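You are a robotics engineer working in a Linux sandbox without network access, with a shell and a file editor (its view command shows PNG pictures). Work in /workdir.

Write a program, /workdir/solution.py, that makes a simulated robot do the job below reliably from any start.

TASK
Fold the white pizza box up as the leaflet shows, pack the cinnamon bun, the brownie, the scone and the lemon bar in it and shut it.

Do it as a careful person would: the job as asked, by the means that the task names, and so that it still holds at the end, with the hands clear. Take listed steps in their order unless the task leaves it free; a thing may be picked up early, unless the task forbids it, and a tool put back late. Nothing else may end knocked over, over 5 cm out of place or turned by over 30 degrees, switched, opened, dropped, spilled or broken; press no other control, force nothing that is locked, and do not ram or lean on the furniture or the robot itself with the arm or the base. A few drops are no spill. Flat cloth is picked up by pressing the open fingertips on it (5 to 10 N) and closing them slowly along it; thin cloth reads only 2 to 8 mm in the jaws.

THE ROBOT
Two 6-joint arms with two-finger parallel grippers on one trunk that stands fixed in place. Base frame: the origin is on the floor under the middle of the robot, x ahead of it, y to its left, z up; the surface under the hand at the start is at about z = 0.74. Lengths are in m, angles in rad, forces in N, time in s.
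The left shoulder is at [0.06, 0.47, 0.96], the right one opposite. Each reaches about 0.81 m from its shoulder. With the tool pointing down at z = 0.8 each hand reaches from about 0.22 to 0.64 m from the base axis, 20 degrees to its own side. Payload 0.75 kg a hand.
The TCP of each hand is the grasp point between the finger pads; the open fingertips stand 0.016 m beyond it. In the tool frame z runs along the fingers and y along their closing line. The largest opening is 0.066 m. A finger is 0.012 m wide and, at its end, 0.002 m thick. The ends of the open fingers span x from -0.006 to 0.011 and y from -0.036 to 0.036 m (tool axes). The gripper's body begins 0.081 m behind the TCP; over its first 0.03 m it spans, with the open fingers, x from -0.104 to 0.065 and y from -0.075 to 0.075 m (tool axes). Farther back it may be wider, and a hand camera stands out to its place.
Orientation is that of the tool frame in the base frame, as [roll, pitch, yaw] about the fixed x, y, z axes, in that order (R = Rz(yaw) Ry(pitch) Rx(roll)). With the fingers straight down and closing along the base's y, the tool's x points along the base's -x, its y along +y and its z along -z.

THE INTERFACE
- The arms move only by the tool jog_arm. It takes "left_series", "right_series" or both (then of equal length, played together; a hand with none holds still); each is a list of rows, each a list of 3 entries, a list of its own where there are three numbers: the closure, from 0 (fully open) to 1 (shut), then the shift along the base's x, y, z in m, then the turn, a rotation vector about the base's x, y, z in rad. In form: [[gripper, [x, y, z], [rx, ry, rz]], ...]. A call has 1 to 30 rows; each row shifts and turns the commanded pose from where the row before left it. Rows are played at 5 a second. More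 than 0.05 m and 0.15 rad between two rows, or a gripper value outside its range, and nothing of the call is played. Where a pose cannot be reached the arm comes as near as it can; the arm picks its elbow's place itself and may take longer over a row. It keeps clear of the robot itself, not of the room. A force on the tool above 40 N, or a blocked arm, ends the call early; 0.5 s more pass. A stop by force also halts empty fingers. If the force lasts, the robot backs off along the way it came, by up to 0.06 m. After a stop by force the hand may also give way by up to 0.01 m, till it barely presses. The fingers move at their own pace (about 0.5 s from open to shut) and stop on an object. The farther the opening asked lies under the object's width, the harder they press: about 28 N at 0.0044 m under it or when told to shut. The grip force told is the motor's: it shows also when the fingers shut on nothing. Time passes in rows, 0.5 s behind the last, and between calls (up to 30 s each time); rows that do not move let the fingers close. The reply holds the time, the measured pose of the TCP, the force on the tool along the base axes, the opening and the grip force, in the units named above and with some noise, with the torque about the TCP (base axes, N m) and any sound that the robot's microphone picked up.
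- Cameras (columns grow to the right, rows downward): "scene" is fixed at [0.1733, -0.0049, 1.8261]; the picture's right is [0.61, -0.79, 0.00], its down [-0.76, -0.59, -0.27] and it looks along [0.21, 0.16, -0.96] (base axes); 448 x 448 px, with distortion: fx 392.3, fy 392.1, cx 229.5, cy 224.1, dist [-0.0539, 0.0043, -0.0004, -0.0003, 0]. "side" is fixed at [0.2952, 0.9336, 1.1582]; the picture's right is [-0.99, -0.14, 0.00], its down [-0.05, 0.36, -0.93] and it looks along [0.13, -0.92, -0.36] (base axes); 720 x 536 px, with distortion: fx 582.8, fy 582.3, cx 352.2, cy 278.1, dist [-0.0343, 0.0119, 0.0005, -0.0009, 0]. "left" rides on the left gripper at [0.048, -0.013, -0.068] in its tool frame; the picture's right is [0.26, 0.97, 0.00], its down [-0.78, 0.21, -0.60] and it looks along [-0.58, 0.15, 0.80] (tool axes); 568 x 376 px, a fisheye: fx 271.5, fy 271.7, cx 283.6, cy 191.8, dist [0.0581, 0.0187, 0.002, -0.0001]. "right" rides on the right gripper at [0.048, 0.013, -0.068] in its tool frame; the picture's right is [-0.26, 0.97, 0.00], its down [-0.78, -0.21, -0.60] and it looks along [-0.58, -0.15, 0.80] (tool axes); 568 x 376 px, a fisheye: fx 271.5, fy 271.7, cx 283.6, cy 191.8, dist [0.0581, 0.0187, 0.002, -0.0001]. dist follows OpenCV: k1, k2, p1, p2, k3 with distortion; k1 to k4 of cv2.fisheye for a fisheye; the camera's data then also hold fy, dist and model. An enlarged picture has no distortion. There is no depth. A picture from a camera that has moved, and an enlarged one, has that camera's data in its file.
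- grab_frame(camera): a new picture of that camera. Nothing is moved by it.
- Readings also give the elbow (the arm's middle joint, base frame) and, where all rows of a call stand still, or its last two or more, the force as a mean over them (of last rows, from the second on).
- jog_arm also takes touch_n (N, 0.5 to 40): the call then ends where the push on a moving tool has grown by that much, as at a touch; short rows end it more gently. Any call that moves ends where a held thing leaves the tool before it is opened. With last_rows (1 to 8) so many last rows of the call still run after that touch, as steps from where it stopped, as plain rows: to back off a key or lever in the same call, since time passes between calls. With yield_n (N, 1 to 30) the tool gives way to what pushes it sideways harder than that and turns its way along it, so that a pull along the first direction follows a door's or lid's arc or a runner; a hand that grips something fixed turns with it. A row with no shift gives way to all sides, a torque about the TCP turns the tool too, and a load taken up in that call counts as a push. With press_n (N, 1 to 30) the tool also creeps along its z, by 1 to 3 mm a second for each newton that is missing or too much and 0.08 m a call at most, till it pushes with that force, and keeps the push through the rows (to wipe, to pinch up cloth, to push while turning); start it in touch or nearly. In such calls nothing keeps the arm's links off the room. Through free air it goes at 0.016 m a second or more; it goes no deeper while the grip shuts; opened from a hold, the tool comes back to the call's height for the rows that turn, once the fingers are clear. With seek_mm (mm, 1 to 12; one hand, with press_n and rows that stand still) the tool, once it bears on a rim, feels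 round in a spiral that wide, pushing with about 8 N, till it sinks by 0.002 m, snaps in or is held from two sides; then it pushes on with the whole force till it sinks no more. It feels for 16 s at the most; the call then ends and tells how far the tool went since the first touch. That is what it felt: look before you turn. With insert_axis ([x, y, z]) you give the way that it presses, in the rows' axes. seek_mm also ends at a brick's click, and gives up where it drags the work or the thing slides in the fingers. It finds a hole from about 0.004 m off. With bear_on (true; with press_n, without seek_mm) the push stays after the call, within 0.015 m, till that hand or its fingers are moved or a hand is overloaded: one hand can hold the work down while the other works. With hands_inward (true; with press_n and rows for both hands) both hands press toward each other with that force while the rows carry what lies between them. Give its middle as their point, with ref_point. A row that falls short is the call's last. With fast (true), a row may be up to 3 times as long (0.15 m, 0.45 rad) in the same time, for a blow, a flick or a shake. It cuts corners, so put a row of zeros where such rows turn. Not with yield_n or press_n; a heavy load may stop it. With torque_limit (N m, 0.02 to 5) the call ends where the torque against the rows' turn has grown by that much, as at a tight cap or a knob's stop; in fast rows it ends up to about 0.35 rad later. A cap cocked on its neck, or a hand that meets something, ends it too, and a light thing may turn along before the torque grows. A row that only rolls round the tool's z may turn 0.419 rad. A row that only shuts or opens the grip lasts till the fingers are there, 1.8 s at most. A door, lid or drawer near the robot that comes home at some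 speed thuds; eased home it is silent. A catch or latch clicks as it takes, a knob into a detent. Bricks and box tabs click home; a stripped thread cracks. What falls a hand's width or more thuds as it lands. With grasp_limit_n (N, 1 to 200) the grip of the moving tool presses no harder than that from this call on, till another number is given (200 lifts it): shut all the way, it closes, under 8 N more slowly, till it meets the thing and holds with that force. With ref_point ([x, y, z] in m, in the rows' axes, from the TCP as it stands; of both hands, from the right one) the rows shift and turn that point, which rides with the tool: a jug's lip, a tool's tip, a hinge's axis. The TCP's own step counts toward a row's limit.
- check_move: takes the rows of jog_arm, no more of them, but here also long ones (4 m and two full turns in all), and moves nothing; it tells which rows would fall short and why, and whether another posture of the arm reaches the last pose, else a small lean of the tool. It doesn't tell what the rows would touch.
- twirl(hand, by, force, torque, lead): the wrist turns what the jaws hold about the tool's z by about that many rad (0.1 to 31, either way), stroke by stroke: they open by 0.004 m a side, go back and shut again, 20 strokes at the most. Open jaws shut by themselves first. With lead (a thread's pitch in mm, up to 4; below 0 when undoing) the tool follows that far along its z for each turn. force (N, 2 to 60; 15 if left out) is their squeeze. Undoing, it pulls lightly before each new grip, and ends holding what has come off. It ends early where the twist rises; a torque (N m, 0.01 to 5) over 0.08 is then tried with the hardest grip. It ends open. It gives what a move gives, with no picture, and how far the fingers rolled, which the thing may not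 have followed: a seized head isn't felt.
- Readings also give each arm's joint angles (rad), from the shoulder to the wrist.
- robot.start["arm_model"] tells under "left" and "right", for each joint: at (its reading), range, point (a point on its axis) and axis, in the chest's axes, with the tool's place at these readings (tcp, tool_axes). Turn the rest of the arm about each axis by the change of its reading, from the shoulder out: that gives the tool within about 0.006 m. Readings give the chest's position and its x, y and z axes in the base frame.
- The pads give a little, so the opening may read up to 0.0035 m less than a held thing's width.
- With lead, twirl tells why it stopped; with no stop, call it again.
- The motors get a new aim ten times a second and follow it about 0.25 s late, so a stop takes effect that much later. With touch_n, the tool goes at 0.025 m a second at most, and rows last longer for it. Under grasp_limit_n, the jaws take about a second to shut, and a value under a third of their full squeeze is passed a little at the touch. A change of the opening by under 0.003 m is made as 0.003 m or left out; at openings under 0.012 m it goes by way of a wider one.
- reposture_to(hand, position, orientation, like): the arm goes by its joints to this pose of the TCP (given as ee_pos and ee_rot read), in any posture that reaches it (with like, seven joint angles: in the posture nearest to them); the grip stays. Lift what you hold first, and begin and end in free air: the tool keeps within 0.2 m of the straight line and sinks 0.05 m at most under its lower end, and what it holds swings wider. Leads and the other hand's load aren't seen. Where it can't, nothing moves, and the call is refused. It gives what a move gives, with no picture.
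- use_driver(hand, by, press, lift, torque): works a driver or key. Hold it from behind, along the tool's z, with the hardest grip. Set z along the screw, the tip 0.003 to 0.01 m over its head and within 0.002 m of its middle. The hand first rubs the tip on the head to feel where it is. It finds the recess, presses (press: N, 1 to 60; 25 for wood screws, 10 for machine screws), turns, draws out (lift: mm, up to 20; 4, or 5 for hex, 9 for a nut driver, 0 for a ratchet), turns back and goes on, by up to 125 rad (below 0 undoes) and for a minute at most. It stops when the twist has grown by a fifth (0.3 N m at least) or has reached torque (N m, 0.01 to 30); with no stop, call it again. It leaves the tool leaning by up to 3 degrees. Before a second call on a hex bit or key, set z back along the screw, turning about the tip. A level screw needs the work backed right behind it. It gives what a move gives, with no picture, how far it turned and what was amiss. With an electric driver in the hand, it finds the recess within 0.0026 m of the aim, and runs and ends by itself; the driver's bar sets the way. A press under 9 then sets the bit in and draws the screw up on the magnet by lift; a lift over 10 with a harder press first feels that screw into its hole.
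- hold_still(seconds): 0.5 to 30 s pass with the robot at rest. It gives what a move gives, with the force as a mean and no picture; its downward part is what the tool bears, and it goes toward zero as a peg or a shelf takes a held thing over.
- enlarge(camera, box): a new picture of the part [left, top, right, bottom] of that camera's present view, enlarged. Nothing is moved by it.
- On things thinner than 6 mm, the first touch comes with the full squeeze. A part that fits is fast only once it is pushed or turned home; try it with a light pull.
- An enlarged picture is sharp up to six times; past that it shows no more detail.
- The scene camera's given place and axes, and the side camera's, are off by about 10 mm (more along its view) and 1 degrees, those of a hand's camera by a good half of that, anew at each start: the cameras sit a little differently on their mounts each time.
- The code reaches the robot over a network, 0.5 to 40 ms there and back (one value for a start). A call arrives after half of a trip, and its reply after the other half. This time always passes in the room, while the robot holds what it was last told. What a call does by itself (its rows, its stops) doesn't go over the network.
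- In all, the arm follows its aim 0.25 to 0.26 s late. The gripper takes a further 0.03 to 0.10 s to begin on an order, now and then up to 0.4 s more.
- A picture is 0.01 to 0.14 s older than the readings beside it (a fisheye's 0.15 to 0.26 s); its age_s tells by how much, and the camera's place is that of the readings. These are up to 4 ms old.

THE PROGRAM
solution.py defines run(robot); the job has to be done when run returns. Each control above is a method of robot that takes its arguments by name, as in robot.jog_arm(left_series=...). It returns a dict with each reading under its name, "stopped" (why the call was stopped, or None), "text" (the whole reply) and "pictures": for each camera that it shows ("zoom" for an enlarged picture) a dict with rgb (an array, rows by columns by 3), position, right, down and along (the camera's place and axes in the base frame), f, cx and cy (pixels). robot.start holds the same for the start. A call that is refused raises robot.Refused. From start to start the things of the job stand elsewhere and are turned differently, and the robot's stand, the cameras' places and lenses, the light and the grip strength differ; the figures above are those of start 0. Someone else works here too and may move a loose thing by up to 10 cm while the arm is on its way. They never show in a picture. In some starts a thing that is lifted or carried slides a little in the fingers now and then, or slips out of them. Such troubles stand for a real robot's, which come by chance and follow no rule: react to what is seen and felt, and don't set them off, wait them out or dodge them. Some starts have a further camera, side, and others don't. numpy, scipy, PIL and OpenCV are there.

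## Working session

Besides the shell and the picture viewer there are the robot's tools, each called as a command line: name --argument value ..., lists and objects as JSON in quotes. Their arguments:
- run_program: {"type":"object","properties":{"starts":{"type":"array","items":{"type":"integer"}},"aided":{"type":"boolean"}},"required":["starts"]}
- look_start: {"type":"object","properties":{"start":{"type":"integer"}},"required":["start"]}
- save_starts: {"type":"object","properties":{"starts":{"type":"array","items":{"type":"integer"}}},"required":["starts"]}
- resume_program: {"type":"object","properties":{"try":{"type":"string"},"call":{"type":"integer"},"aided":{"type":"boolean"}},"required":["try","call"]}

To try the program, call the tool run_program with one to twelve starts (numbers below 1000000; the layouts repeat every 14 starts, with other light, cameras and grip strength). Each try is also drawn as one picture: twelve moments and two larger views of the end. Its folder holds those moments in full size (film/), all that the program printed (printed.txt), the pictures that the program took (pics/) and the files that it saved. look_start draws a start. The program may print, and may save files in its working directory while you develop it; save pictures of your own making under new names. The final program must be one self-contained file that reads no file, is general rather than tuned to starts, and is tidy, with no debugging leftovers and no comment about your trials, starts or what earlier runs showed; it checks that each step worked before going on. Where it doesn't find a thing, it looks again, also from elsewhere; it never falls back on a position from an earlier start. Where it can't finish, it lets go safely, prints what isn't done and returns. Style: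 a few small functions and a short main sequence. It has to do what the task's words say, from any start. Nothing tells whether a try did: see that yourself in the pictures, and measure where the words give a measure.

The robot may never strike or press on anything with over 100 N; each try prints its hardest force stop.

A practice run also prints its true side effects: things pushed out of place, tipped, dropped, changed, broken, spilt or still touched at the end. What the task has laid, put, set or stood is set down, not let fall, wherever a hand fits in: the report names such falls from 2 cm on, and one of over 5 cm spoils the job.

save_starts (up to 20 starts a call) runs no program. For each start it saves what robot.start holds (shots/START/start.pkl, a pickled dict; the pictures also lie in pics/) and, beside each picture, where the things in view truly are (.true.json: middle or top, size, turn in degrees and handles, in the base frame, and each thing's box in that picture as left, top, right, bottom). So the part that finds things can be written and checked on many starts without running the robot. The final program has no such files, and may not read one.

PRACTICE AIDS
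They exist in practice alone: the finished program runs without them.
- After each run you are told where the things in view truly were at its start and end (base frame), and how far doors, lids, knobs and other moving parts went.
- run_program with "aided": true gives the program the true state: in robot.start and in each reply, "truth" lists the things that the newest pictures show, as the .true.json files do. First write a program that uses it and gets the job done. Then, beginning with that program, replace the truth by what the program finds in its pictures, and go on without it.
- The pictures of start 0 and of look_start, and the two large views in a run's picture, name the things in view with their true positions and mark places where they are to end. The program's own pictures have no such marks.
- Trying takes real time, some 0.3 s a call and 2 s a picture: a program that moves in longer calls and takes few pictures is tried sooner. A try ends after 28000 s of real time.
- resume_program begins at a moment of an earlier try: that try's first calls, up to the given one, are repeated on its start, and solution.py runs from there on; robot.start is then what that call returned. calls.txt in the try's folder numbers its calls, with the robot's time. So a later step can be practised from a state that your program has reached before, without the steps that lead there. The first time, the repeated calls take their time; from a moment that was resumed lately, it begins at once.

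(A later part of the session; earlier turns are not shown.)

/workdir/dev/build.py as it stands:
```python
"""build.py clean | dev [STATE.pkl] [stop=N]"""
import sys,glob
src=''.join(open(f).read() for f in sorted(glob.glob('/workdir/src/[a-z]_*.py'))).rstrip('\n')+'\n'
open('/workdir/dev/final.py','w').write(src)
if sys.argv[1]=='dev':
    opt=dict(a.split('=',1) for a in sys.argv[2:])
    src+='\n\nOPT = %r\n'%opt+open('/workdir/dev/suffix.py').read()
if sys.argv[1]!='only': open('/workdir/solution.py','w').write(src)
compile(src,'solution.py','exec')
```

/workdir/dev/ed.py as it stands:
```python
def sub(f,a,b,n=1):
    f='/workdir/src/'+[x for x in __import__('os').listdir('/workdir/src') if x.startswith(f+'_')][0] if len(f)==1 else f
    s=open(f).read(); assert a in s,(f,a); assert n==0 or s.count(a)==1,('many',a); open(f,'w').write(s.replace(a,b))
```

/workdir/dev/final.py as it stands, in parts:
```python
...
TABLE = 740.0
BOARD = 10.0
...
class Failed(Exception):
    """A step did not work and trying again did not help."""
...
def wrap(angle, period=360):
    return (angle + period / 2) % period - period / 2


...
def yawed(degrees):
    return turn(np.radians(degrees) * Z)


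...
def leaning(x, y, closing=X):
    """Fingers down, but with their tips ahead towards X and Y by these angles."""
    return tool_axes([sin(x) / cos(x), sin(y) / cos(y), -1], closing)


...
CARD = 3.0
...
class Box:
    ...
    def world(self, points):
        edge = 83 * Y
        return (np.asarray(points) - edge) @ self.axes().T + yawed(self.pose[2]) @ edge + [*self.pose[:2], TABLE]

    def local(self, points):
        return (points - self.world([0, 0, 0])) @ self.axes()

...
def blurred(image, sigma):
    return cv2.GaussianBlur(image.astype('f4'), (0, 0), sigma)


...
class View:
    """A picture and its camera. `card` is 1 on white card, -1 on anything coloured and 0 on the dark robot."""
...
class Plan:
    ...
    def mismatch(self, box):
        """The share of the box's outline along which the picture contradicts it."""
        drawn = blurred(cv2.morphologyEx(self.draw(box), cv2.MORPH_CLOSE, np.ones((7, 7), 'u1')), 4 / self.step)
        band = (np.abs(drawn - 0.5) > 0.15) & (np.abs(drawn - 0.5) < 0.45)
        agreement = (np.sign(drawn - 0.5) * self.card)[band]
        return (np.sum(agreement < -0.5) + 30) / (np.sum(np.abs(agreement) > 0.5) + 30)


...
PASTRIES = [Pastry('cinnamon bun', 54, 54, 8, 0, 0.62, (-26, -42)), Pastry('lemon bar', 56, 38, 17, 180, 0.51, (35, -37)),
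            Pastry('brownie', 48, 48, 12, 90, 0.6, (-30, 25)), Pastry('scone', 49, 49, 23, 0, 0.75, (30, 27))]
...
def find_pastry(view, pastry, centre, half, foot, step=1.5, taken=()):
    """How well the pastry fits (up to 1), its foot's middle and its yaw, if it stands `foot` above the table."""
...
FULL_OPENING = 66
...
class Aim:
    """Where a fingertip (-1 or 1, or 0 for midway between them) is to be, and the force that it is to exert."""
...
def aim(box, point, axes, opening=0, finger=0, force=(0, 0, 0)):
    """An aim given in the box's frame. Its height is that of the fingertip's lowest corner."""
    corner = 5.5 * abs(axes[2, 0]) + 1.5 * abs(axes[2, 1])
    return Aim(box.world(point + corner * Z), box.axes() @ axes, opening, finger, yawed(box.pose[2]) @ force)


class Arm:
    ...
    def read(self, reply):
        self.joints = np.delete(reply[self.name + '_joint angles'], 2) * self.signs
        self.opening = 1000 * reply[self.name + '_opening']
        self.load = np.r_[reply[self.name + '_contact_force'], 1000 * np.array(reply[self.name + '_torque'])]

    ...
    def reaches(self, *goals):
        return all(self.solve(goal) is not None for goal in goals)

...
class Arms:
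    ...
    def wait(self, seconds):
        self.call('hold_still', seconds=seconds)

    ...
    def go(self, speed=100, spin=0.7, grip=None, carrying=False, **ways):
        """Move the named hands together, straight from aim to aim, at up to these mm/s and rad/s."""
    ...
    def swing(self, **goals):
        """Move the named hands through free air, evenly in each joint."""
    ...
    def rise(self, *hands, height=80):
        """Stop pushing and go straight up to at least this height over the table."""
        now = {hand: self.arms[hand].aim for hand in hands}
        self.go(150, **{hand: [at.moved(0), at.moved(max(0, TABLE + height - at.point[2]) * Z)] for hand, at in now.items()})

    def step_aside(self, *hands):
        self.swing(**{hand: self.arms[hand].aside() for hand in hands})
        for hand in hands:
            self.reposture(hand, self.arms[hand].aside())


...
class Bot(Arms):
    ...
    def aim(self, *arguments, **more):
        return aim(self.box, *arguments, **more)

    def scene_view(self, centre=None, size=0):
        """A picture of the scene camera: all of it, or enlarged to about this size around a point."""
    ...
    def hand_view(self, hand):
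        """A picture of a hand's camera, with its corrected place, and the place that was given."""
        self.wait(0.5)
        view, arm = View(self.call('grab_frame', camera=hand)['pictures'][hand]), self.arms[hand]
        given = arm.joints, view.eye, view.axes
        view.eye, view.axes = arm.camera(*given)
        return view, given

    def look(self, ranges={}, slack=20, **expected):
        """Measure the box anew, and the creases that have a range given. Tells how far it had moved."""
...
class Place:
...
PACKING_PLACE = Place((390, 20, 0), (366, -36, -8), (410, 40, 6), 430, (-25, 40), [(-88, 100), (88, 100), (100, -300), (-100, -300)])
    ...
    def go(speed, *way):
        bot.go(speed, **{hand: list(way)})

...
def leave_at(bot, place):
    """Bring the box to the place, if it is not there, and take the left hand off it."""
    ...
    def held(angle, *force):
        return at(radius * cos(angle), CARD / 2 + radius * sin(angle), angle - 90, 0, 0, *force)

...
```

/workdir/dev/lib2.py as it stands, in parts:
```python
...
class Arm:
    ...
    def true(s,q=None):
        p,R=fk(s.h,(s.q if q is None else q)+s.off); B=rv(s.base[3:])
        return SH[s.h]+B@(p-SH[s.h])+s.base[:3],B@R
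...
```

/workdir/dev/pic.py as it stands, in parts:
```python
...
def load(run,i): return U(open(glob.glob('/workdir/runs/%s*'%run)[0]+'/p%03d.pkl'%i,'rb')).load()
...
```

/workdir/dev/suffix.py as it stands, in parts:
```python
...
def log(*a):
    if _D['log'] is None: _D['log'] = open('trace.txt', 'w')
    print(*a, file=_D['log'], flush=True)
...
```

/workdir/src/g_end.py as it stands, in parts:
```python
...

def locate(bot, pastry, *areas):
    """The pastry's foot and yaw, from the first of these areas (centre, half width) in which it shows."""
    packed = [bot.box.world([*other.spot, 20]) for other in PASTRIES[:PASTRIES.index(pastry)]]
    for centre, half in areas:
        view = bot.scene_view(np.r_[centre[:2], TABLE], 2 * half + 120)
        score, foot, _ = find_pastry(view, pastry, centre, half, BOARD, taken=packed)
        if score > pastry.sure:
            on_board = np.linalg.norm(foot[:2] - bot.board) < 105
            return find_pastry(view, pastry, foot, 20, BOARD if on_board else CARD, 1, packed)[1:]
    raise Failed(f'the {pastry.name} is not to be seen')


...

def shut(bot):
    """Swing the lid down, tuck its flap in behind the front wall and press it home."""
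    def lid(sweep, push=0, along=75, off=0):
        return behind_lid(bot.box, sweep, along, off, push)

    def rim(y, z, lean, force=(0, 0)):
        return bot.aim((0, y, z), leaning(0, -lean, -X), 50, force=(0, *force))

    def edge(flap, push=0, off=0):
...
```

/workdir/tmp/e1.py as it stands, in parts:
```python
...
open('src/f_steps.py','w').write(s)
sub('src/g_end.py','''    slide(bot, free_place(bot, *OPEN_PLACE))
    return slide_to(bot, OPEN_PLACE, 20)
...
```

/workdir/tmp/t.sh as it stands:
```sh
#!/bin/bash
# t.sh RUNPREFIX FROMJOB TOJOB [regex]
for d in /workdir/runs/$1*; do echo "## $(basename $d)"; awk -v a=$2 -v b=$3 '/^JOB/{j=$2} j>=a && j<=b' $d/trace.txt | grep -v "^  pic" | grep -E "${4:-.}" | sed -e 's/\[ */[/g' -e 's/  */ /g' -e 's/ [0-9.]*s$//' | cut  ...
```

View /workdir/tmp/m.png

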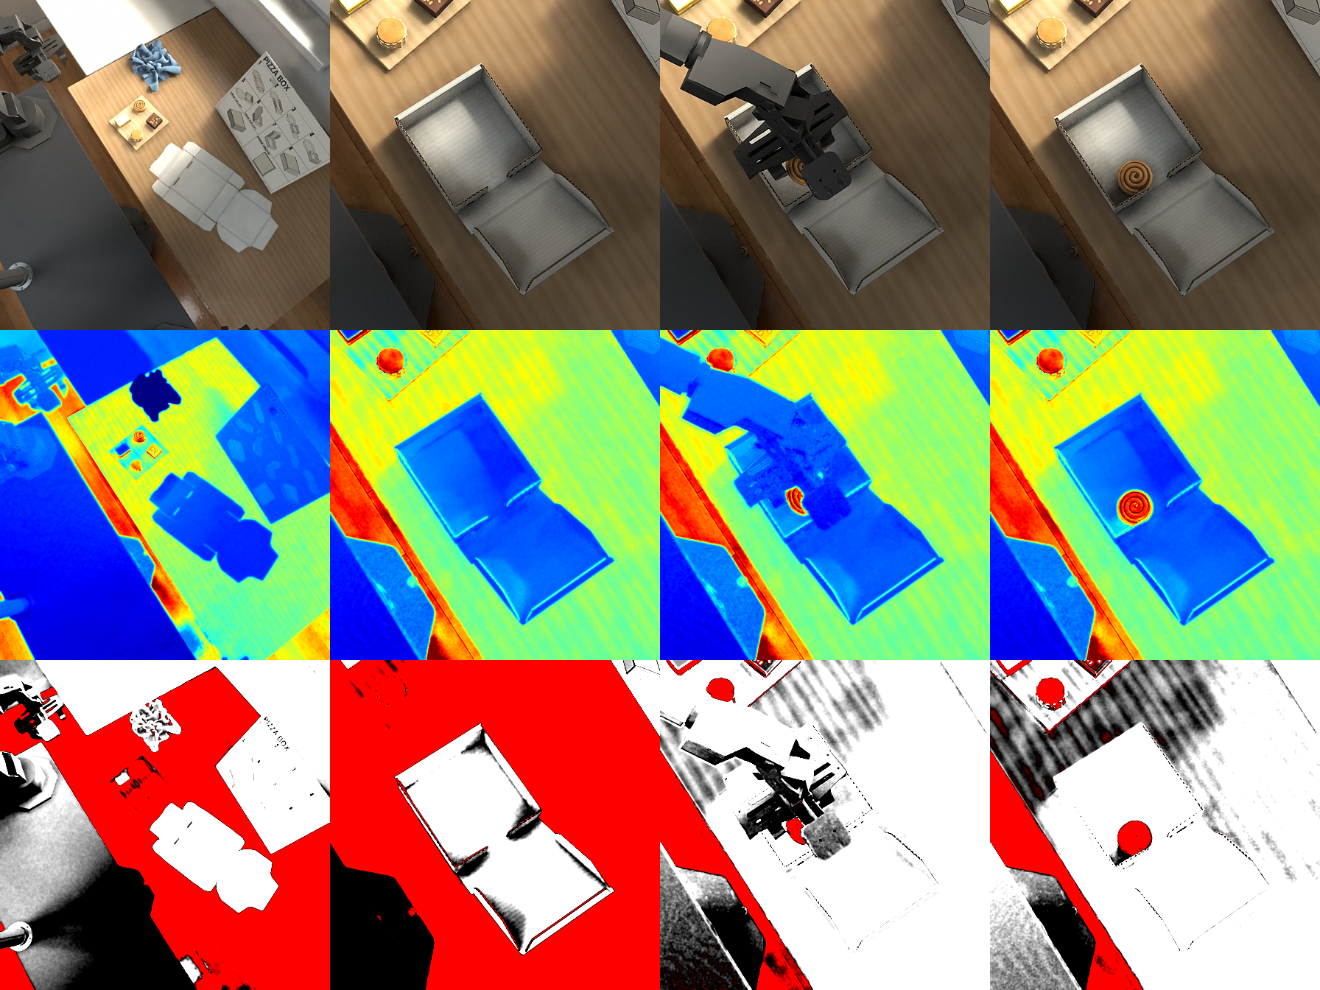

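```bash
cd /workdir && cat > tmp/cls2.py <<'EOF'
import sys,glob,pickle,os; sys.path.append('dev')
import numpy as np, cv2, pic, final as S
def peaks(p):
    rgb=S.blurred(p['rgb'],0.7)+6; w=np.log(rgb[...,0]/rgb[...,2]); blue=rgb[...,2]
    white=np.percentile(w[blue>np.percentile(blue,93)],60); wood=(w>white+.3)&(w<white+.85)
    return white, np.median(w[wood]) if wood.any() else 9, np.percentile(w,10), np.percentile(w[blue>np.percentile(blue,50)],15)
for d in sorted(glob.glob('runs/06[0-7]*')):
    R={'s':[], 'h':[]}
    for f in sorted(glob.glob(d+'/p???.pkl')):
        p=pic.U(open(f,'rb')).load()['p']; R['h' if p['rgb'].shape[1]==568 else 's'].append(peaks(p))
    print(d[5:],*['%s: white %.2f..%.2f wood %.2f..%.2f p10 %.2f..%.2f q %.2f..%.2f |'%(k,*np.c_[np.min(v,0),np.max(v,0)].ravel()) for k,v in R.items() if v])
EOF
python3 tmp/cls2.py
```

```text
060_start15 s: white 0.06..0.13 wood 0.56..0.60 p10 -0.01..0.11 q 0.07..0.44 | h: white 0.00..0.14 wood 0.49..0.61 p10 0.03..0.12 q 0.01..0.12 |
060_start16 s: white 0.08..0.43 wood 0.50..0.98 p10 0.01..0.09 q 0.08..0.43 | h: white 0.13..0.16 wood 0.54..0.62 p10 0.11..0.15 q 0.12..0.16 |
060_start19 s: white 0.00..0.22 wood 0.63..0.69 p10 0.10..0.48 q 0.03..0.52 | h: white 0.17..0.23 wood 0.62..0.72 p10 0.16..0.23 q 0.18..0.23 |
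061_start15 s: white 0.06..0.59 wood 0.55..1.01 p10 -0.02..0.48 q 0.07..0.56 | h: white 0.04..0.15 wood 0.49..0.61 p10 0.04..0.11 q 0.05..0.10 |
061_start17 s: white 0.09..0.44 wood 0.53..0.93 p10 0.01..0.48 q 0.01..0.48 | h: white 0.12..0.32 wood 0.56..0.77 p10 0.12..0.31 q 0.12..0.31 |
061_start20 s: white 0.11..0.54 wood 0.57..1.04 p10 0.03..0.23 q 0.04..0.56 | h: white 0.00..0.18 wood 0.52..0.64 p10 0.01..0.16 q 0.00..0.16 |
062_start28 s: white -0.02..0.35 wood 0.39..0.71 p10 -0.12..0.36 q -0.02..0.37 | h: white -0.05..0.18 wood 0.37..0.65 p10 -0.06..-0.01 q -0.06..0.00 |
062_start29 s: white 0.16..0.25 wood 0.62..0.65 p10 0.11..0.22 q 0.16..0.34 | h: white 0.15..0.48 wood 0.57..0.89 p10 0.14..0.21 q 0.14..0.25 |
062_start30 s: white 0.11..0.49 wood 0.58..1.06 p10 0.06..0.19 q 0.12..0.52 | h: white 0.00..0.17 wood 0.49..0.65 p10 0.00..0.14 q 0.00..0.15 |
062_start31 s: white 0.04..0.36 wood 0.55..0.94 p10 -0.00..0.45 q 0.08..0.44 | h: white 0.00..0.27 wood 0.45..0.64 p10 0.03..0.14 q 0.01..0.14 |
063_start32 s: white -0.01..0.40 wood 0.45..0.96 p10 -0.08..0.40 q -0.01..0.39 | h: white 0.05..0.38 wood 0.47..0.96 p10 0.03..0.09 q 0.03..0.11 |
063_start33 s: white 0.01..0.37 wood 0.50..0.90 p10 0.03..0.41 q 0.09..0.40 | h: white 0.02..0.16 wood 0.49..0.57 p10 0.04..0.13 q 0.05..0.15 |
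063_start34 s: white 0.06..0.45 wood 0.52..0.89 p10 0.05..0.45 q 0.10..0.45 | h: white 0.14..0.22 wood 0.56..0.65 p10 0.13..0.20 q 0.14..0.23 |
063_start35 s: white 0.11..0.14 wood 0.56..0.61 p10 0.04..0.50 q 0.05..0.48 | h: white 0.12..0.22 wood 0.53..0.70 p10 0.12..0.21 q 0.12..0.21 |
063_start39 s: white 0.14..0.48 wood 0.55..1.06 p10 -0.29..0.17 q -0.29..0.47 | h: white 0.10..0.16 wood 0.50..0.59 p10 -0.20..0.12 q -0.27..0.14 |
063_start41 s: white -0.03..0.37 wood 0.43..0.90 p10 -0.03..0.34 q -0.03..0.36 | h: white 0.04..0.25 wood 0.44..0.74 p10 0.00..0.10 q 0.04..0.16 |
063_start42 s: white 0.20..0.24 wood 0.66..0.70 p10 0.09..0.21 q 0.17..0.22 | h: white 0.00..0.12 wood 0.58..0.65 p10 0.01..0.15 q 0.00..0.13 |
063_start44 s: white 0.16..0.58 wood 0.63..1.14 p10 0.11..0.20 q -0.10..0.58 | h: white 0.04..0.10 wood 0.48..0.54 p10 0.03..0.11 q 0.04..0.13 |
064_start35 s: white 0.11..0.49 wood 0.56..1.07 p10 0.04..0.51 q 0.05..0.50 | h: white 0.00..0.31 wood 0.52..0.83 p10 0.12..0.21 q 0.01..0.21 |
064_start41 s: white 0.03..0.37 wood 0.43..0.90 p10 -0.03..0.34 q -0.03..0.36 | h: white 0.04..0.24 wood 0.44..0.74 p10 0.00..0.10 q 0.04..0.16 |
064_start42 s: white 0.20..0.58 wood 0.66..1.06 p10 0.09..0.59 q 0.15..0.59 | h: white 0.01..0.19 wood 0.55..0.64 p10 0.02..0.19 q 0.02..0.19 |
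065_start12
066_start22 s: white 0.10..0.16 wood 0.54..0.78 p10 0.09..0.16 q 0.12..0.16 | h: white 0.06..0.07 wood 0.51..0.53 p10 0.06..0.07 q 0.06..0.07 |
066_start23 s: white 0.13..0.50 wood 0.58..0.94 p10 0.04..0.52 q 0.05..0.51 | h: white 0.20..0.42 wood 0.61..0.87 p10 0.18..0.23 q 0.18..0.22 |
066_start26 s: white 0.08..0.19 wood 0.49..0.57 p10 -0.01..0.43 q -0.00..0.19 | h: white 0.08..0.16 wood 0.52..0.63 p10 0.08..0.14 q 0.08..0.14 |
067_start36 s: white 0.05..0.36 wood 0.46..0.84 p10 -0.00..0.10 q 0.00..0.09 | h: white -0.01..0.20 wood 0.41..0.66 p10 -0.03..0.06 q -0.01..0.07 |
067_start45 s: white 0.01..0.39 wood 0.45..0.97 p10 -0.08..0.40 q -0.00..0.40 | h: white 0.08..0.30 wood 0.50..0.97 p10 0.06..0.12 q 0.06..0.12 |
067_start46 s: white 0.01..0.31 wood 0.40..0.89 p10 -0.07..0.32 q 0.00..0.31 | h: white 0.04..0.19 wood 0.45..0.66 p10 0.03..0.11 q 0.04..0.13 |
067_start47 s: white -0.00..0.52 wood 0.45..0.89 p10 -0.06..0.37 q -0.00..0.39 | h: white 0.03..0.32 wood 0.48..0.69 p10 0.03..0.13 q 0.03..0.16 |
067_start48 s: white 0.01..0.43 wood 0.45..0.86 p10 -0.05..0.45 q -0.04..0.44 | h: white -0.09..0.23 wood 0.36..0.66 p10 -0.10..0.10 q -0.10..0.11 |
067_start49 s: white -0.01..0.36 wood 0.45..0.93 p10 -0.10..0.36 q -0.02..0.08 | h: white 0.04..0.11 wood 0.48..0.57 p10 0.04..0.09 q 0.04..0.10 |
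```

```bash
cd /workdir && cat > tmp/cls2.py <<'EOF'
import sys,glob,pickle,os; sys.path.append('dev')
import numpy as np, cv2, pic, final as S
def peaks(p):
    rgb=S.blurred(p['rgb'],0.7)+6; w=np.log(rgb[...,0]/rgb[...,2]); blue=rgb[...,2]
    whiteness=np.log(blue)-4*np.abs(w)
    white=min(np.median(w[whiteness>np.percentile(whiteness,95)]),0.25); wood=(w>white+.3)&(w<white+.75)
    counts,edges=np.histogram(w,np.arange(0.35,0.85,0.02)); mode=edges[np.convolve(counts,[1,2,3,2,1],'same').argmax()]+0.01
    return white, np.median(w[wood]) if wood.any() else 9, mode, np.median(w[(w>.35)&(w<.8)])
for d in sorted(glob.glob('runs/06[0-7]*')):
    R={'s':[], 'h':[]}
    for f in sorted(glob.glob(d+'/p???.pkl')):
        p=pic.U(open(f,'rb')).load()['p']; R['h' if p['rgb'].shape[1]==568 else 's'].append(peaks(p))
    print(d[5:],*['%s: white %.2f..%.2f wood %.2f..%.2f mode %.2f..%.2f med %.2f..%.2f |'%(k,*np.c_[np.min(v,0),np.max(v,0)].ravel()) for k,v in R.items() if v])
EOF
python3 tmp/cls2.py | sed -e 's/0\././g'
```

```text
060_start15 s: white .03...12 wood .55...60 mode .54...60 med .55...59 | h: white .0...14 wood .49...61 mode .46...62 med .49...59 |
060_start16 s: white .01...09 wood .5...53 mode .5...54 med .5...53 | h: white .12...15 wood .54...62 mode .52...62 med .51...62 |
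060_start19 s: white .0...21 wood .63...68 mode .64...68 med .63...68 | h: white .15...23 wood .61...72 mode .38...72 med .5...69 |
061_start15 s: white -.0...11 wood .55...60 mode .52...60 med .55...59 | h: white .04...15 wood .49...60 mode .48...62 med .49...59 |
061_start17 s: white -.28...12 wood .24...58 mode .52...58 med .53...58 | h: white .11...25 wood .56...76 mode .38...76 med .43...68 |
061_start20 s: white .0...14 wood .57...65 mode .54...66 med .57...65 | h: white -.0...16 wood .51...64 mode .56...62 med .54...60 |
062_start28 s: white -.02...01 wood .39...47 mode .38...46 med .41...47 | h: white -.05...01 wood .36...49 mode .38...66 med .38...62 |
062_start29 s: white .15...24 wood .61...65 mode .62...64 med .61...65 | h: white .14...19 wood .57...64 mode .56...64 med .52...62 |
062_start30 s: white .07...18 wood .58...61 mode .58...62 med .58...61 | h: white -.01...12 wood .48...65 mode .48...66 med .49...64 |
062_start31 s: white -.25...16 wood .48...59 mode .54...60 med .54...58 | h: white .0...14 wood .45...61 mode .4...60 med .48...60 |
063_start32 s: white -.01...05 wood .45...48 mode .44...48 med .45...48 | h: white .03...07 wood .46...53 mode .42...52 med .46...53 |
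063_start33 s: white .0...13 wood .5...57 mode .5...56 med .5...56 | h: white .0...12 wood .48...57 mode .48...56 med .49...57 |
063_start34 s: white .03...16 wood .51...59 mode .5...60 med .51...59 | h: white .14...17 wood .56...65 mode .5...64 med .52...64 |
063_start35 s: white .11...13 wood .56...61 mode .56...60 med .56...61 | h: white .12...21 wood .53...69 mode .54...68 med .52...65 |
063_start39 s: white .06...16 wood .55...59 mode .54...60 med .55...59 | h: white .09...12 wood .5...59 mode .5...60 med .48...59 |
063_start41 s: white -.04...25 wood .43...68 mode .4...56 med .42...54 | h: white .0...08 wood .41...59 mode .4...60 med .44...59 |
063_start42 s: white .15...21 wood .66...70 mode .66...72 med .66...68 | h: white .0...11 wood .58...63 mode .6...66 med .59...63 |
063_start44 s: white -.21...21 wood .18...66 mode .64...66 med .63...67 | h: white .03...07 wood .48...54 mode .48...52 med .48...54 |
064_start35 s: white .01...25 wood .56...61 mode .56...60 med .56...61 | h: white .0...21 wood .52...69 mode .52...68 med .5...66 |
064_start41 s: white -.04...25 wood .43...68 mode .4...56 med .42...54 | h: white .0...08 wood .41...59 mode .4...60 med .44...59 |
064_start42 s: white .15...25 wood .66...72 mode .64...74 med .65...70 | h: white .01...16 wood .55...64 mode .44...66 med .54...63 |
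065_start12
066_start22 s: white .08...16 wood .54...69 mode .52...58 med .54...59 | h: white .05...06 wood .5...53 mode .5...52 med .5...52 |
066_start23 s: white .12...16 wood .58...67 mode .58...62 med .57...65 | h: white .13...23 wood .6...77 mode .42...80 med .48...68 |
066_start26 s: white .07...10 wood .48...57 mode .44...56 med .48...56 | h: white .07...14 wood .52...63 mode .5...64 med .51...63 |
067_start36 s: white -.0...07 wood .46...59 mode .44...50 med .46...59 | h: white -.01...06 wood .41...64 mode .4...66 med .42...64 |
067_start45 s: white .0...06 wood .45...49 mode .44...48 med .45...49 | h: white .06...13 wood .48...57 mode .42...56 med .46...56 |
067_start46 s: white .0...25 wood .4...89 mode .4...44 med .4...45 | h: white .02...13 wood .44...56 mode .42...56 med .43...55 |
067_start47 s: white -.01...10 wood .44...57 mode .42...56 med .44...56 | h: white .02...11 wood .47...58 mode .46...60 med .47...57 |
067_start48 s: white .01...20 wood .45...55 mode .44...54 med .45...54 | h: white -.09...05 wood .36...50 mode .38...54 med .38...51 |
067_start49 s: white -.01...04 wood .45...50 mode .42...50 med .45...50 | h: white .04...09 wood .48...56 mode .42...58 med .47...56 |
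```

```bash
cd /workdir && python3 - <<'EOF'
import sys; sys.path.append('dev')
from ed import sub
sub('c', """        white = np.percentile(warmth[blue > np.percentile(blue, 93)], 60)
        wood = (warmth > white + 0.3) & (warmth < white + 0.85)
""", """        palest_wood = max(0.3, np.percentile(warmth, 4) + 0.27)
        wood = (warmth > palest_wood) & (warmth < palest_wood + 0.47)
""")
EOF
python3 dev/build.py only
cat > tmp/cls2.py <<'EOF'
import sys,glob,pickle,os,re; sys.path.append('dev')
import numpy as np, cv2, pic, final as S
for d in sorted(glob.glob('runs/06[0-7]*')):
    R={'s':[], 'h':[]}
    for f in sorted(glob.glob(d+'/p???.pkl')):
        if not os.path.exists(f.replace('/p','/z').replace('.pkl','.png')): continue
        p=pic.U(open(f,'rb')).load()['p']; v=S.View(p)
        R['h' if p['rgb'].shape[1]==568 else 's'].append((np.median(np.log(v.rgb[...,0]/v.rgb[...,2])-v.warmth),))
    print(d[5:],*['%s: %.2f..%.2f |'%(k,*np.c_[np.min(v,0),np.max(v,0)].ravel()) for k,v in R.items() if v])
EOF
python3 tmp/cls2.py | sed -e 's/0\././g' | paste - - 
```

```text
060_start15 s: .55...57 |	060_start16 s: .52...53 |
060_start19 s: .67...68 |	061_start15 s: .54...59 |
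061_start17 s: .53...55 |	061_start20 s: .57...59 |
062_start28 s: .39...44 |	062_start29 s: .61...63 |
062_start30 s: .58...61 |	062_start31 s: .55...58 |
063_start32 s: .45...46 |	063_start33 s: .52...56 |
063_start34 s: .53...59 |	063_start35 s: .55...57 |
063_start39 s: .57...59 |	063_start41 s: .45...54 |
063_start42 s: .66...68 |	063_start44 s: .63...65 |
064_start35 s: .56...59 | h: .53...69 |	064_start41 s: .45...54 | h: .43...59 |
064_start42 s: .66...69 | h: .53...63 |	065_start12
066_start22 s: .54...58 | h: .5...52 |	066_start23 s: .58...60 | h: .56...74 |
066_start26 s: .51...55 | h: .51...63 |	067_start36 s: .46...50 | h: .41...62 |
067_start45 s: .45...48 | h: .49...57 |	067_start46 s: .41...45 | h: .44...55 |
067_start47 s: .44...48 | h: .47...57 |	067_start48 s: .45...48 | h: .37...49 |
067_start49 s: .45...48 | h: .47...56 |	
```

```bash
cd /workdir && for d in runs/06[2-7]*; do awk '/^JOB/{j=$2} j==17' $d/trace.txt | grep -v "^  pic" | sed -e 's/\[ */[/g' -e 's/  */ /g' -e 's/ [0-9.]*s$//' | awk -v n=$(basename $d) '/^ L/{k++; if(k==1)p=$2" "$3" "$4; if(k==3){m=$0; sub(/.*moved/,"",m); sub(/mis.*/,"",m)}; if(k==4) w=$NF} /^c/{c++; if(c==4||c==5){s=$0; sub(/.*\| r/,"",s); f=f s}} END{if(k)print n,p,f,m,w}'; done; grep -h "!!" runs/06[3-7]*/trace.txt | cut -c1-90 | sort | uniq -c; for d in runs/06[3-7]*; do awk -v n=$(basename $d) '/^JOB/{j=$0} /!!/{print n, j}' $d/trace.txt | cut -c1-60; done | uniq -c
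```

```text
062_start28 [409.1 -66.5 -1.  e[3 -2 -1] F[7 2 -2] o2.0 e[4 -2 -1] F[6 3 -2] o2.0  
062_start29 [406.5 -71.6 -1.4]  e[1 -2 -6] F[7 3 -2] o2.2 e[2 -2 -6] F[7 3 -2] o2.2  
062_start30 [405.3 -62.4 -2.5]  e[-2 0 -5] F[8 3 -4] o2.0 e[-1 0 -5] F[7 2 -5] o2.0  
062_start31 [405.1 -65.7 -1.9]  e[1 1 -3] F[8 2 -5] o2.0 e[1 1 -3] F[9 2 -4] o2.0  
063_start32 [407.5 -68.1 -2.6]  e[-2 0 -2] F[0 -2 -3] o60.4 e[-1 1 -1] F[3 0 -1] o1.7  
063_start33 [407. -68.1 -1.8]  e[1 0 -3] F[7 3 -4] o2.0 e[1 0 -2] F[3 0 -2] o2.0  
063_start34 [402.4 -65.7 -3.4]  e[2 0 -2] F[7 3 -4] o1.8 e[2 0 -2] F[6 2 -6] o1.8  
063_start35 [411.8 -61.9 -0.1]  e[2 -1 -3] F[8 1 -4] o2.0 e[3 -1 -2] F[6 1 -3] o2.0  [2. 1.5 0.7]  NW=79/?
063_start39 [407.4 -68.2 -2.  e[-3 -1 -1] F[-1 0 -2] o60.2 e[-1 2 -1] F[4 2 -2] o1.9  
063_start41 [406. -69.1 -1.8]  e[1 0 -2] F[8 2 -3] o1.9 e[1 0 -3] F[8 3 -4] o1.9  
063_start44 [408.1 -71.9 -2.5]  e[3 0 -2] F[7 3 -3] o2.0 e[4 0 -2] F[6 2 -5] o2.0  
064_start35 [403.4 -68.3 -2.7]  e[0 2 -1] F[5 1 -11] o2.0 e[-3 -1 -1] F[-2 -2 -1] o26.8  [0.7 0. 0.2]  NW=94/?
064_start41 [405.3 -68.8 -2.8]  e[-1 0 -1] F[-1 -1 -1] o60.4 e[-2 1 -1] F[4 1 -1] o1.9  [-0.2 -0.7 0.1]  FW=102/93
064_start42 [406.9 -67.7 -3.2]  e[-1 1 -1] F[7 1 -8] o2.0 e[-4 -2 -1] F[-2 -1 -2] o26.8  [1.2 -0.5 0.7]  NW=88/?
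066_start23 [403.3 -67.7 -3.3]  e[0 2 -1] F[6 0 -9] o2.0 e[-3 -2 -1] F[-2 -3 -2] o25.4  [1.3 0.3 0.5]  NW=91/?
066_start26 [394.7 -69.3 -7.5]  e[1 1 1] F[5 2 -13] o2.0 e[-2 -2 -2] F[-1 -2 -2] o26.5  [-0.5 -0. -0.1]  NW=93/?
067_start36 [405.9 -67.3 -2.9]  e[-1 1 -1] F[6 1 -9] o1.9 e[-2 -1 -1] F[-2 -4 -2] o26.7  [0.1 0.1 0. ]  NW=92/?
067_start45 [398. -60.3 -6.3]  e[0 1 -2] F[6 2 -10] o1.9 e[-3 -1 -2] F[-2 -3 -2] o26.2  [0.3 -0.3 0.2]  NW=91/?
067_start46 [407.6 -69.6 -7.1]  e[-2 1 -3] F[7 1 -8] o2.0 e[-3 -4 -3] F[-2 -2 2] o26.4  [4.3 -0.1 3.1]  NW=70/?
067_start47 [392.6 -63.8 -6.5]  e[-1 1 -1] F[6 2 -11] o1.9 e[-2 -2 -1] F[-2 -3 -1] o27.3  [0.3 0.2 0.3]  NW=92/?
067_start48 [393.8 -55. -7.2]  e[0 3 -2] F[4 1 -9] o1.8 e[-3 -4 -3] F[-2 -3 0] o26.9  [3.9 -0.3 2.7]  NW=72/?
067_start49 [407.4 -65.3 -4.  e[0 1 -1] F[5 1 -11] o1.9 e[-3 -1 -2] F[0 -2 -2] o26.6  [0.5 -0.1 0.6]  NW=92/?
      1   !! Failed('stopped in row 4 (left hand): the force on the tool passed its limit at 50 N 
      5   !! Failed('the box does not look as it should')
      1   !! Failed('the brownie is not under the hand')
      1   !! Failed('the cinnamon bun is not in the fingers')
      1   !! Failed('the lemon bar is not in the fingers')
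      1   !! Failed('the scone is not under the hand')
     13   !! not yet
      1 063_start32 JOB 22 pack the scone call 400 800s
      3 063_start35 JOB 17 crease the near wing call 324 667s
      3 063_start41 JOB 23 shut the lid call 421 846s
      3 063_start42 JOB 2 calibrate the arms call 19 22s
      1 064_start35 JOB 21 pack the brownie call 401 829s
      1 064_start41 JOB 20 pack the lemon bar call 375 779s
      1 064_start42 JOB 5 fold the far side wall call 134 216s
      1 064_start42 JOB 19 pack the cinnamon bun call 399 846s
      3 066_start22 JOB 2 calibrate the arms call 49 49s
      1 067_start46 JOB 17 crease the near wing call 326 657s
      1 067_start47 JOB 1 slide the blank into reach call 4 4s
      3 067_start47 JOB 19 pack the cinnamon bun call 373 749s
      1 067_start48 JOB 17 crease the near wing call 358 721sawk: fatal: cannot open file `runs/065_start12/trace.txt' for reading: No such file or directory
awk: fatal: cannot open file `runs/065_start12/trace.txt' for reading: No such file or directory
```

```bash
cd /workdir && for d in runs/06[3467]*; do awk -v n=$(basename $d) '/^JOB/{j=$2} /^  pic/{cam=$5; w=$6} /^  L/{ if(cam=="scene"){m=$0; sub(/.*mis /,"",m); split(m,a," "); if(a[1]>0.16) printf "%s j%s %s %s; ", substr(n,10), j, $1, a[1]}} END{print ""}' $d/trace.txt; done
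```

```text
41 j23 L97 0.18; 41 j23 L100 0.40; 41 j23 L102 0.46; 41 j23 L103 0.49; 41 j23 L105 0.52; 



41 j23 L106 0.19; 41 j23 L107 0.22; 41 j23 L108 0.20; 

22 j1 L9 0.43; 22 j1 L13 0.43; 22 j1 L17 0.43; 22 j1 L21 0.43; 


36 j1 L7 0.23; 
45 j23 L107 0.19; 
46 j20 L92 0.22; 46 j23 L110 0.19; 
47 j1 L7 0.48; 47 j19 L87 0.52; 47 j19 L89 0.52; 47 j19 L90 0.51; 47 j19 L92 0.50; 47 j19 L93 0.50; 47 j19 L95 0.50; 
48 j1 L7 0.36; 
```

```bash
cd /workdir && tmp/t.sh 067_start48 1 3 "JOB|slide:89[56]|slide:887|^  L.*err" | grep -v "mis 0.[1-4].*err.*XX" | head -24;  tmp/t.sh 067_start36 1 1 "JOB|slide:89[5]|slide:887|^  L.*err" | head -24; for d in runs/067*; do awk -v n=$(basename $d) '/^JOB/{j=$2} /slide:895/{printf "%s ", j} END{print n}' $d/trace.txt; done
```

```text
## 067_start48
JOB 1 slide the blank into reach call 4
 L3 [466.3 -101. -23.7] moved [-0.2 -0.3 0. ] mis 0.01 err [17.3 -13. -0.7]
 L6 [466.4 -100.8 -23.8] moved [0.1 0.1 -0.1] mis 0.01 err [17.4 -12.8 -0.8]
c14 15s slide:887 | r e[0 -4 -1] F[2 6 -20] o45.2
c15 16s slide:887 | r e[0 -4 0] F[4 7 -21] o45.2
c16 18s slide:895 | r e[1 -1 -1] F[-1 -1 -2] o45.9
c17 20s slide:896 | r e[3 1 -1] F[0 0 3] o46.1
 L7 [420.3 -116.8 -15. ] moved [16.3 15.2 -15. ] mis 0.36 err [13.3 -10.8 7. ]
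 L9 [424.1 -117.3 -22.2] moved [0.1 -0.3 2.8] mis 0.03 err [17.1 -11.3 -0.2]
 L10 [423.9 -117.7 -22.2] moved [-0.2 -0.4 0. ] mis 0.03 err [16.9 -11.7 -0.2]
c24 28s slide:887 | l e[-5 1 -5] F[11 -5 -18] o49.0 | r e[0 -6 0] F[3 9 -25] o45.1
c25 29s slide:887 | l e[0 1 0] F[15 -6 -18] o48.6 | r e[0 -6 0] F[4 7 -21] o45.4
c26 32s slide:895 | l e[3 2 2] F[2 -2 -6] o49.8 | r e[0 -1 0] F[2 2 -3] o46.1
c27 34s slide:896 | l e[3 2 2] F[0 -1 3] o50.0 | r e[3 2 3] F[0 -1 2] o46.1
 L11 [403.4 -127.1 -11.8] moved [-0.6 4.9 -11.8] mis 0.04 err [16.4 -12.1 -0.8]
 L12 [403.5 -127. -11.6] moved [0.1 0. 0.2] mis 0.03 err [16.5 -12. -0.6]
c32 39s slide:887 | l e[-3 3 1] F[4 -3 -18] o49.1 | r e[-4 -4 0] F[3 7 -23] o45.4
c33 40s slide:887 | l e[-4 3 1] F[-3 2 -6] o49.8 | r e[-4 -4 0] F[4 6 -22] o45.1
c34 42s slide:895 | l e[1 3 -1] F[1 -1 -3] o50.0 | r e[-2 -3 -1] F[5 6 -16] o45.2
c35 43s slide:896 | l e[3 0 4] F[0 0 3] o50.0 | r e[1 0 3] F[0 -1 2] o46.1
 L13 [408.6 -128.5 -8.4] moved [4.6 3.5 -8.4] mis 0.01 err [16.6 -11.5 -0.4]
 L14 [408.7 -128.4 -8.4] moved [0.1 0.2 0.1] mis 0.01 err [16.7 -11.4 -0.4]
c40 48s slide:887 | l e[-4 4 0] F[7 -7 -20] o48.9 | r e[-3 -5 -1] F[4 8 -23] o45.4
## 067_start36
JOB 1 slide the blank into reach call 4
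 L3 [331.2 -138.2 -37.2] moved [-0.3 -0.4 0. ] mis 0.01 err [-18.8 -14.2 0.8]
 L6 [331.6 -137.6 -37.3] moved [0.5 0.5 -0.1] mis 0.06 err [-18.4 -13.6 0.7]
c14 16s slide:887 | l e[-3 0 1] F[4 0 -20] o49.0 | r e[-1 -5 2] F[0 10 -32] o45.9
c15 16s slide:887 | l e[-4 -1 0] F[4 0 -13] o49.5 | r e[-2 -6 0] F[-1 0 -10] o45.9
c16 19s slide:895 | l e[8 5 1] F[0 -3 -3] o50.2 | r e[-8 5 1] F[3 0 -19] o45.4
 L7 [371.3 -123.7 -9. ] moved [-28.7 20.3 -15. ] mis 0.23 err [-19.7 -11.7 3. ]
 L8 [372.2 -125.3 -11.1] moved [0.9 -1.6 -2.1] mis 0.01 err [-18.8 -13.3 0.9]
c22 27s slide:887 | l e[-2 2 0] F[3 -1 -17] o49.5 | r e[-4 -4 0] F[3 6 -24] o45.7
c23 29s slide:895 | l e[10 7 0] F[-5 3 -6] o50.3 | r e[-8 6 1] F[6 1 -18] o45.1
 L9 [389.8 -129. -2.6] moved [-10.2 15. -8.6] mis 0.02 err [-19.2 -13. 1.4]
 L10 [389.7 -128.7 -2.6] moved [-0.1 0.3 -0. ] mis 0.01 err [-19.3 -12.7 1.4]
c29 36s slide:887 | l e[-3 4 0] F[3 -3 -21] o49.1 | r e[-3 -4 0] F[4 6 -24] o45.2
c30 38s slide:895 | l e[11 9 0] F[-2 -2 -11] o50.2 | r e[-6 4 0] F[4 3 -19] o45.2
 L11 [397.8 -131.9 0.2] moved [-2.2 12.1 -5.8] mis 0.03 err [-19.2 -12.9 1.2]
 L12 [398. -132.2 0.2] moved [0.3 -0.3 -0. ] mis 0.02 err [-19. -13.2 1.2]
c36 44s slide:887 | l e[-3 2 0] F[4 -6 -22] o49.0 | r e[-3 -4 -1] F[5 5 -22] o45.2
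c37 46s slide:895 | l e[12 10 0] F[-3 0 -8] o50.2 | r e[-7 5 1] F[4 0 -7] o45.7
 L13 [398.1 -132. 0.1] moved [-1.9 12. -5.9] mis 0.03 err [-18.9 -13. 1.1]
1 1 1 1 3 5 8 8 8 9 067_start36
1 1 3 8 8 067_start45
1 3 8 8 8 067_start46
1 1 1 3 8 8 067_start47
1 1 1 1 3 8 8 067_start48
1 1 3 8 8 067_start49
```

```bash
cd /workdir && python3 - <<'EOF'
import sys; sys.path.append('dev')
from ed import sub
sub('e', """            if plan.mismatch(self.box) < 0.25:
""", """            if plan.mismatch(self.box) < (0.33 if search else 0.25):
""")
sub('e', """    def confirm(self, ranges={}):
        \"\"\"A last look, with the hands about to touch the box.\"\"\"
        if self.look(ranges) > 20:
""", """    def follow(self, **expected):
        \"\"\"A look in the middle of a step. Where the hands hide too much of the box, the last measure stands.\"\"\"
        try:
            return self.look(**expected)
        except Failed:
            return 0

    def confirm(self):
        \"\"\"A last look, with the hands about to touch the box.\"\"\"
        if self.look() > 20:
""")
sub('f', "    bot.look(front=88, rim=90, inner=55)", "    bot.follow(front=88, rim=90, inner=55)")
sub('f', "    bot.look(back=0, **{name: 131})", "    bot.follow(back=0, **{name: 131})\n    bot.wait(3)")
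sub('f', "    bot.look(**{name: 138})", "    bot.follow(**{name: 138})")
sub('g', "bot.look(back=90, lid=67, flap=flap)", "bot.follow(back=90, lid=67, flap=flap)")
sub('g', "bot.look(flap=98)", "bot.follow(flap=98)")
sub('g', "bot.look(lid=83, flap=85)", "bot.follow(lid=83, flap=85)")
EOF
ls shots/10/pics; python3 - <<'EOF'
import cv2
a=cv2.imread('/workdir/shots/10/pics/000_scene.png'); a=cv2.resize(a,(900,900),interpolation=cv2.INTER_CUBIC)
b=cv2.imread('/workdir/tmp/room10.png'); b=cv2.resize(b,(int(b.shape[1]*2),int(b.shape[0]*2)))
import numpy as np
c=np.zeros((900,900+b.shape[1],3),'u1'); c[:,:900]=a; c[:b.shape[0],900:]=b
cv2.imwrite('/workdir/tmp/m.png',c)
EOF
```

```text
000_left.json
000_left.png
000_left.true.json
000_right.json
000_right.png
000_right.true.json
000_scene.json
000_scene.png
000_scene.true.json
000_side.json
000_side.png
000_side.true.json
```

View /workdir/tmp/m.png

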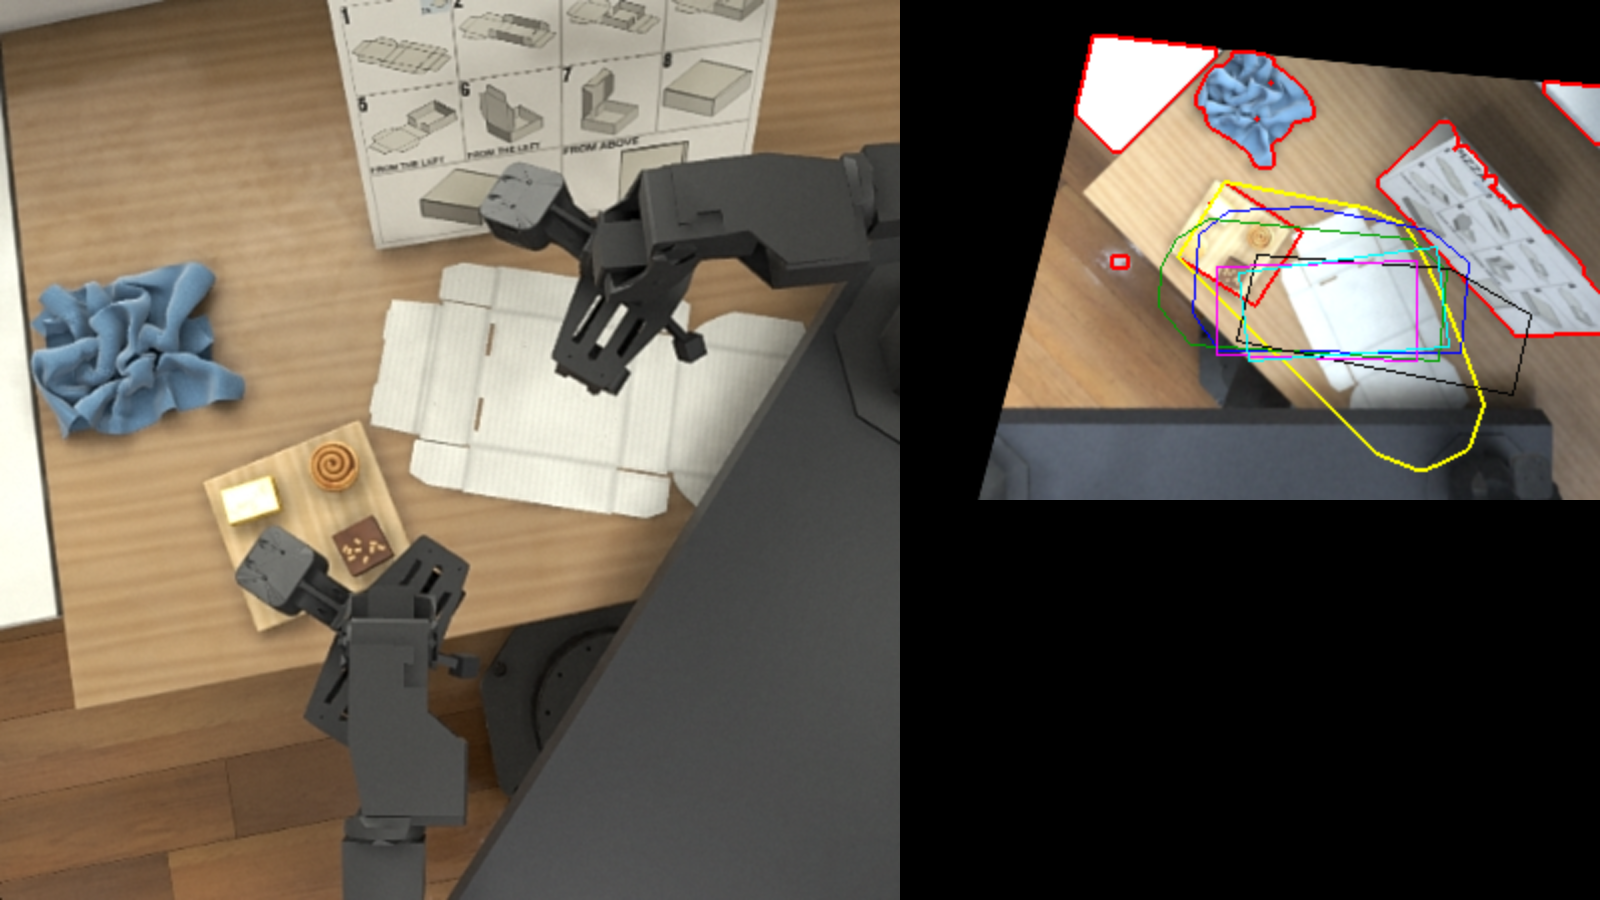

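```bash
cd /workdir && python3 - <<'EOF'
s=open('src/g_end.py').read()
a=s.index('def locate(bot'); b=s.index('def shut(bot)')
new='''def packed_before(bot, pastry):
    return [bot.box.world([*other.spot, 20]) for other in PASTRIES[:PASTRIES.index(pastry)]]


def locate(bot, pastry, *areas):
    """The pastry's foot and yaw, from the first of these areas (centre, half width) in which it shows."""
    packed = packed_before(bot, pastry)
    for centre, half in areas:
        view = bot.scene_view(np.r_[centre[:2], TABLE], 2 * half + 120)
        score, foot, _ = find_pastry(view, pastry, centre, half, BOARD, taken=packed)
        if score > pastry.sure:
            on_board = np.abs(bot.board.local(foot)[:2]).max() < BOARD_HALF
            return find_pastry(view, pastry, foot, 20, BOARD if on_board else CARD, 1, packed)[1:]
    raise Failed(f'the {pastry.name} is not to be seen')


def choose_hold(bot, pastry, foot, yaw):
    """The hand's axes over the pastry, its axes in the box's frame over the pastry's spot, and the width held."""
    def drawback(hold):
        twist, width = hold
        tips = foot + np.outer((-1, 1), yawed(facing + twist) @ X) * (width / 2 + 8)
        room = [np.abs(np.abs(bot.box.local(tips)[:, :2]).max(1) - 77)]
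        room += [np.linalg.norm((tips - other)[:, :2], axis=1) - 27 for other in packed_before(bot, pastry)]
        return width + abs(twist) / 10 - 10 * min(np.min(room), 7)

    facing = np.degrees(np.arctan2(*(foot - bot.left.shoulder)[1::-1])) + 90
    twists = wrap(np.array([90, 0]) + yaw - facing, 180) if pastry.period else (0, -25, 25, -50, 50)
    for twist, width in sorted(zip(twists, [pastry.width] + [pastry.length] * 4), key=drawback):
        for lean in (15, 20, 25, 30, 35):
            here, there = (yawed(angle) @ leaning(0, -lean) for angle in (facing + twist, 90 * (width > pastry.width)))
            if bot.left.reaches(Aim(foot + 6 * (yawed(facing - 90) @ X), here), bot.aim(np.r_[pastry.spot, 0] + 6 * X, there)):
                return here, there, width
    raise Failed(f'the {pastry.name} is out of reach')


def pack(bot, pastry):
    """Carry the pastry to its spot with a light grip, and set it down there."""
    def pick(height, opening=0):
        return Aim(foot + height * Z, axes, opening)

    def put(height, opening=0):
        return bot.aim((*pastry.spot, CARD + height), axes_in_box, opening)

    bot.look({'back': (0, 70)})
    leave_at(bot, PACKING_PLACE)
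    foot, yaw = locate(bot, pastry, (bot.board.pose, 110), (bot.box.pose, 50), ((bot.box.pose + bot.board.pose) / 2, 330))
    axes, axes_in_box, width = choose_hold(bot, pastry, foot, yaw)
    wide = min(width + 18, FULL_OPENING)
    bot.swing(left=pick(80, wide))
    bot.go(left=[pick(50, wide), pick(36, wide)])
    score, seen, _ = find_pastry(bot.hand_view('left')[0], pastry, foot, 25, foot[2] - TABLE, 1)
    onward, across, _ = (seen - foot) @ axes
    if score < 0.35 or abs(onward) > 15 or abs(across) > 12:
        raise Failed(f'the {pastry.name} is not under the hand')
    foot = foot + across * axes[:, 1]
    bot.go(left=[pick(height, wide) for height in (36, 25, 9)])
    bot.go(grip=4, left=[pick(9)] * 8)
    if abs(bot.left.opening + 4 - width) > 10:
        raise Failed(f'the {pastry.name} is not in the fingers')
    try:
        bot.go(150, carrying=True, left=[pick(72), put(82)])
        if bot.follow() > 6:
            bot.go(150, carrying=True, left=put(82))
        bot.go(100, carrying=True, left=put(30))
        bot.go(40, carrying=True, left=put(11))
    except Failed:
        if bot.left.opening > width / 2:
            bot.rise('left')
            bot.go(80, left=[pick(72), pick(11)])
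        raise
    bot.go(left=[put(11, width + 7)] * 3 + [put(82, width + 7)])
    bot.step_aside('left')
    bot.look()
    foot, _ = locate(bot, pastry, (bot.box.pose, 50))
    return np.abs(bot.box.local(foot)[:2] - pastry.spot).max() < 15


'''
open('src/g_end.py','w').write(s[:a]+new+s[b:])
EOF
python3 - <<'EOF'
import json
for n in (0,8,9,10,12):
    for t in json.load(open(f'/workdir/shots/{n}/pics/000_scene.true.json')):
        if 'pizza box ' not in t['name'] and (n==10 or 'board' in t['name']): print(n,t['name'],t['centre'],t.get('size'),t.get('yaw'))
EOF
grep -n "bot.board\|self.board" /workdir/src/*.py
```

```text
/workdir/src/e_bot.py:21:        self.board = np.array([400, 150])
/workdir/src/e_bot.py:155:    for centre, half in ((bot.board, 190), (None, 190)):
/workdir/src/e_bot.py:178:    bot.board = feet[:, :2].mean(0)
/workdir/src/g_end.py:14:            on_board = np.abs(bot.board.local(foot)[:2]).max() < BOARD_HALF
/workdir/src/g_end.py:48:    foot, yaw = locate(bot, pastry, (bot.board.pose, 110), (bot.box.pose, 50), ((bot.box.pose + bot.board.pose) / 2, 330))Traceback (most recent call last):
  File "<stdin>", line 4, in <module>
TypeError: string indices must be integers, not 'str'
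```

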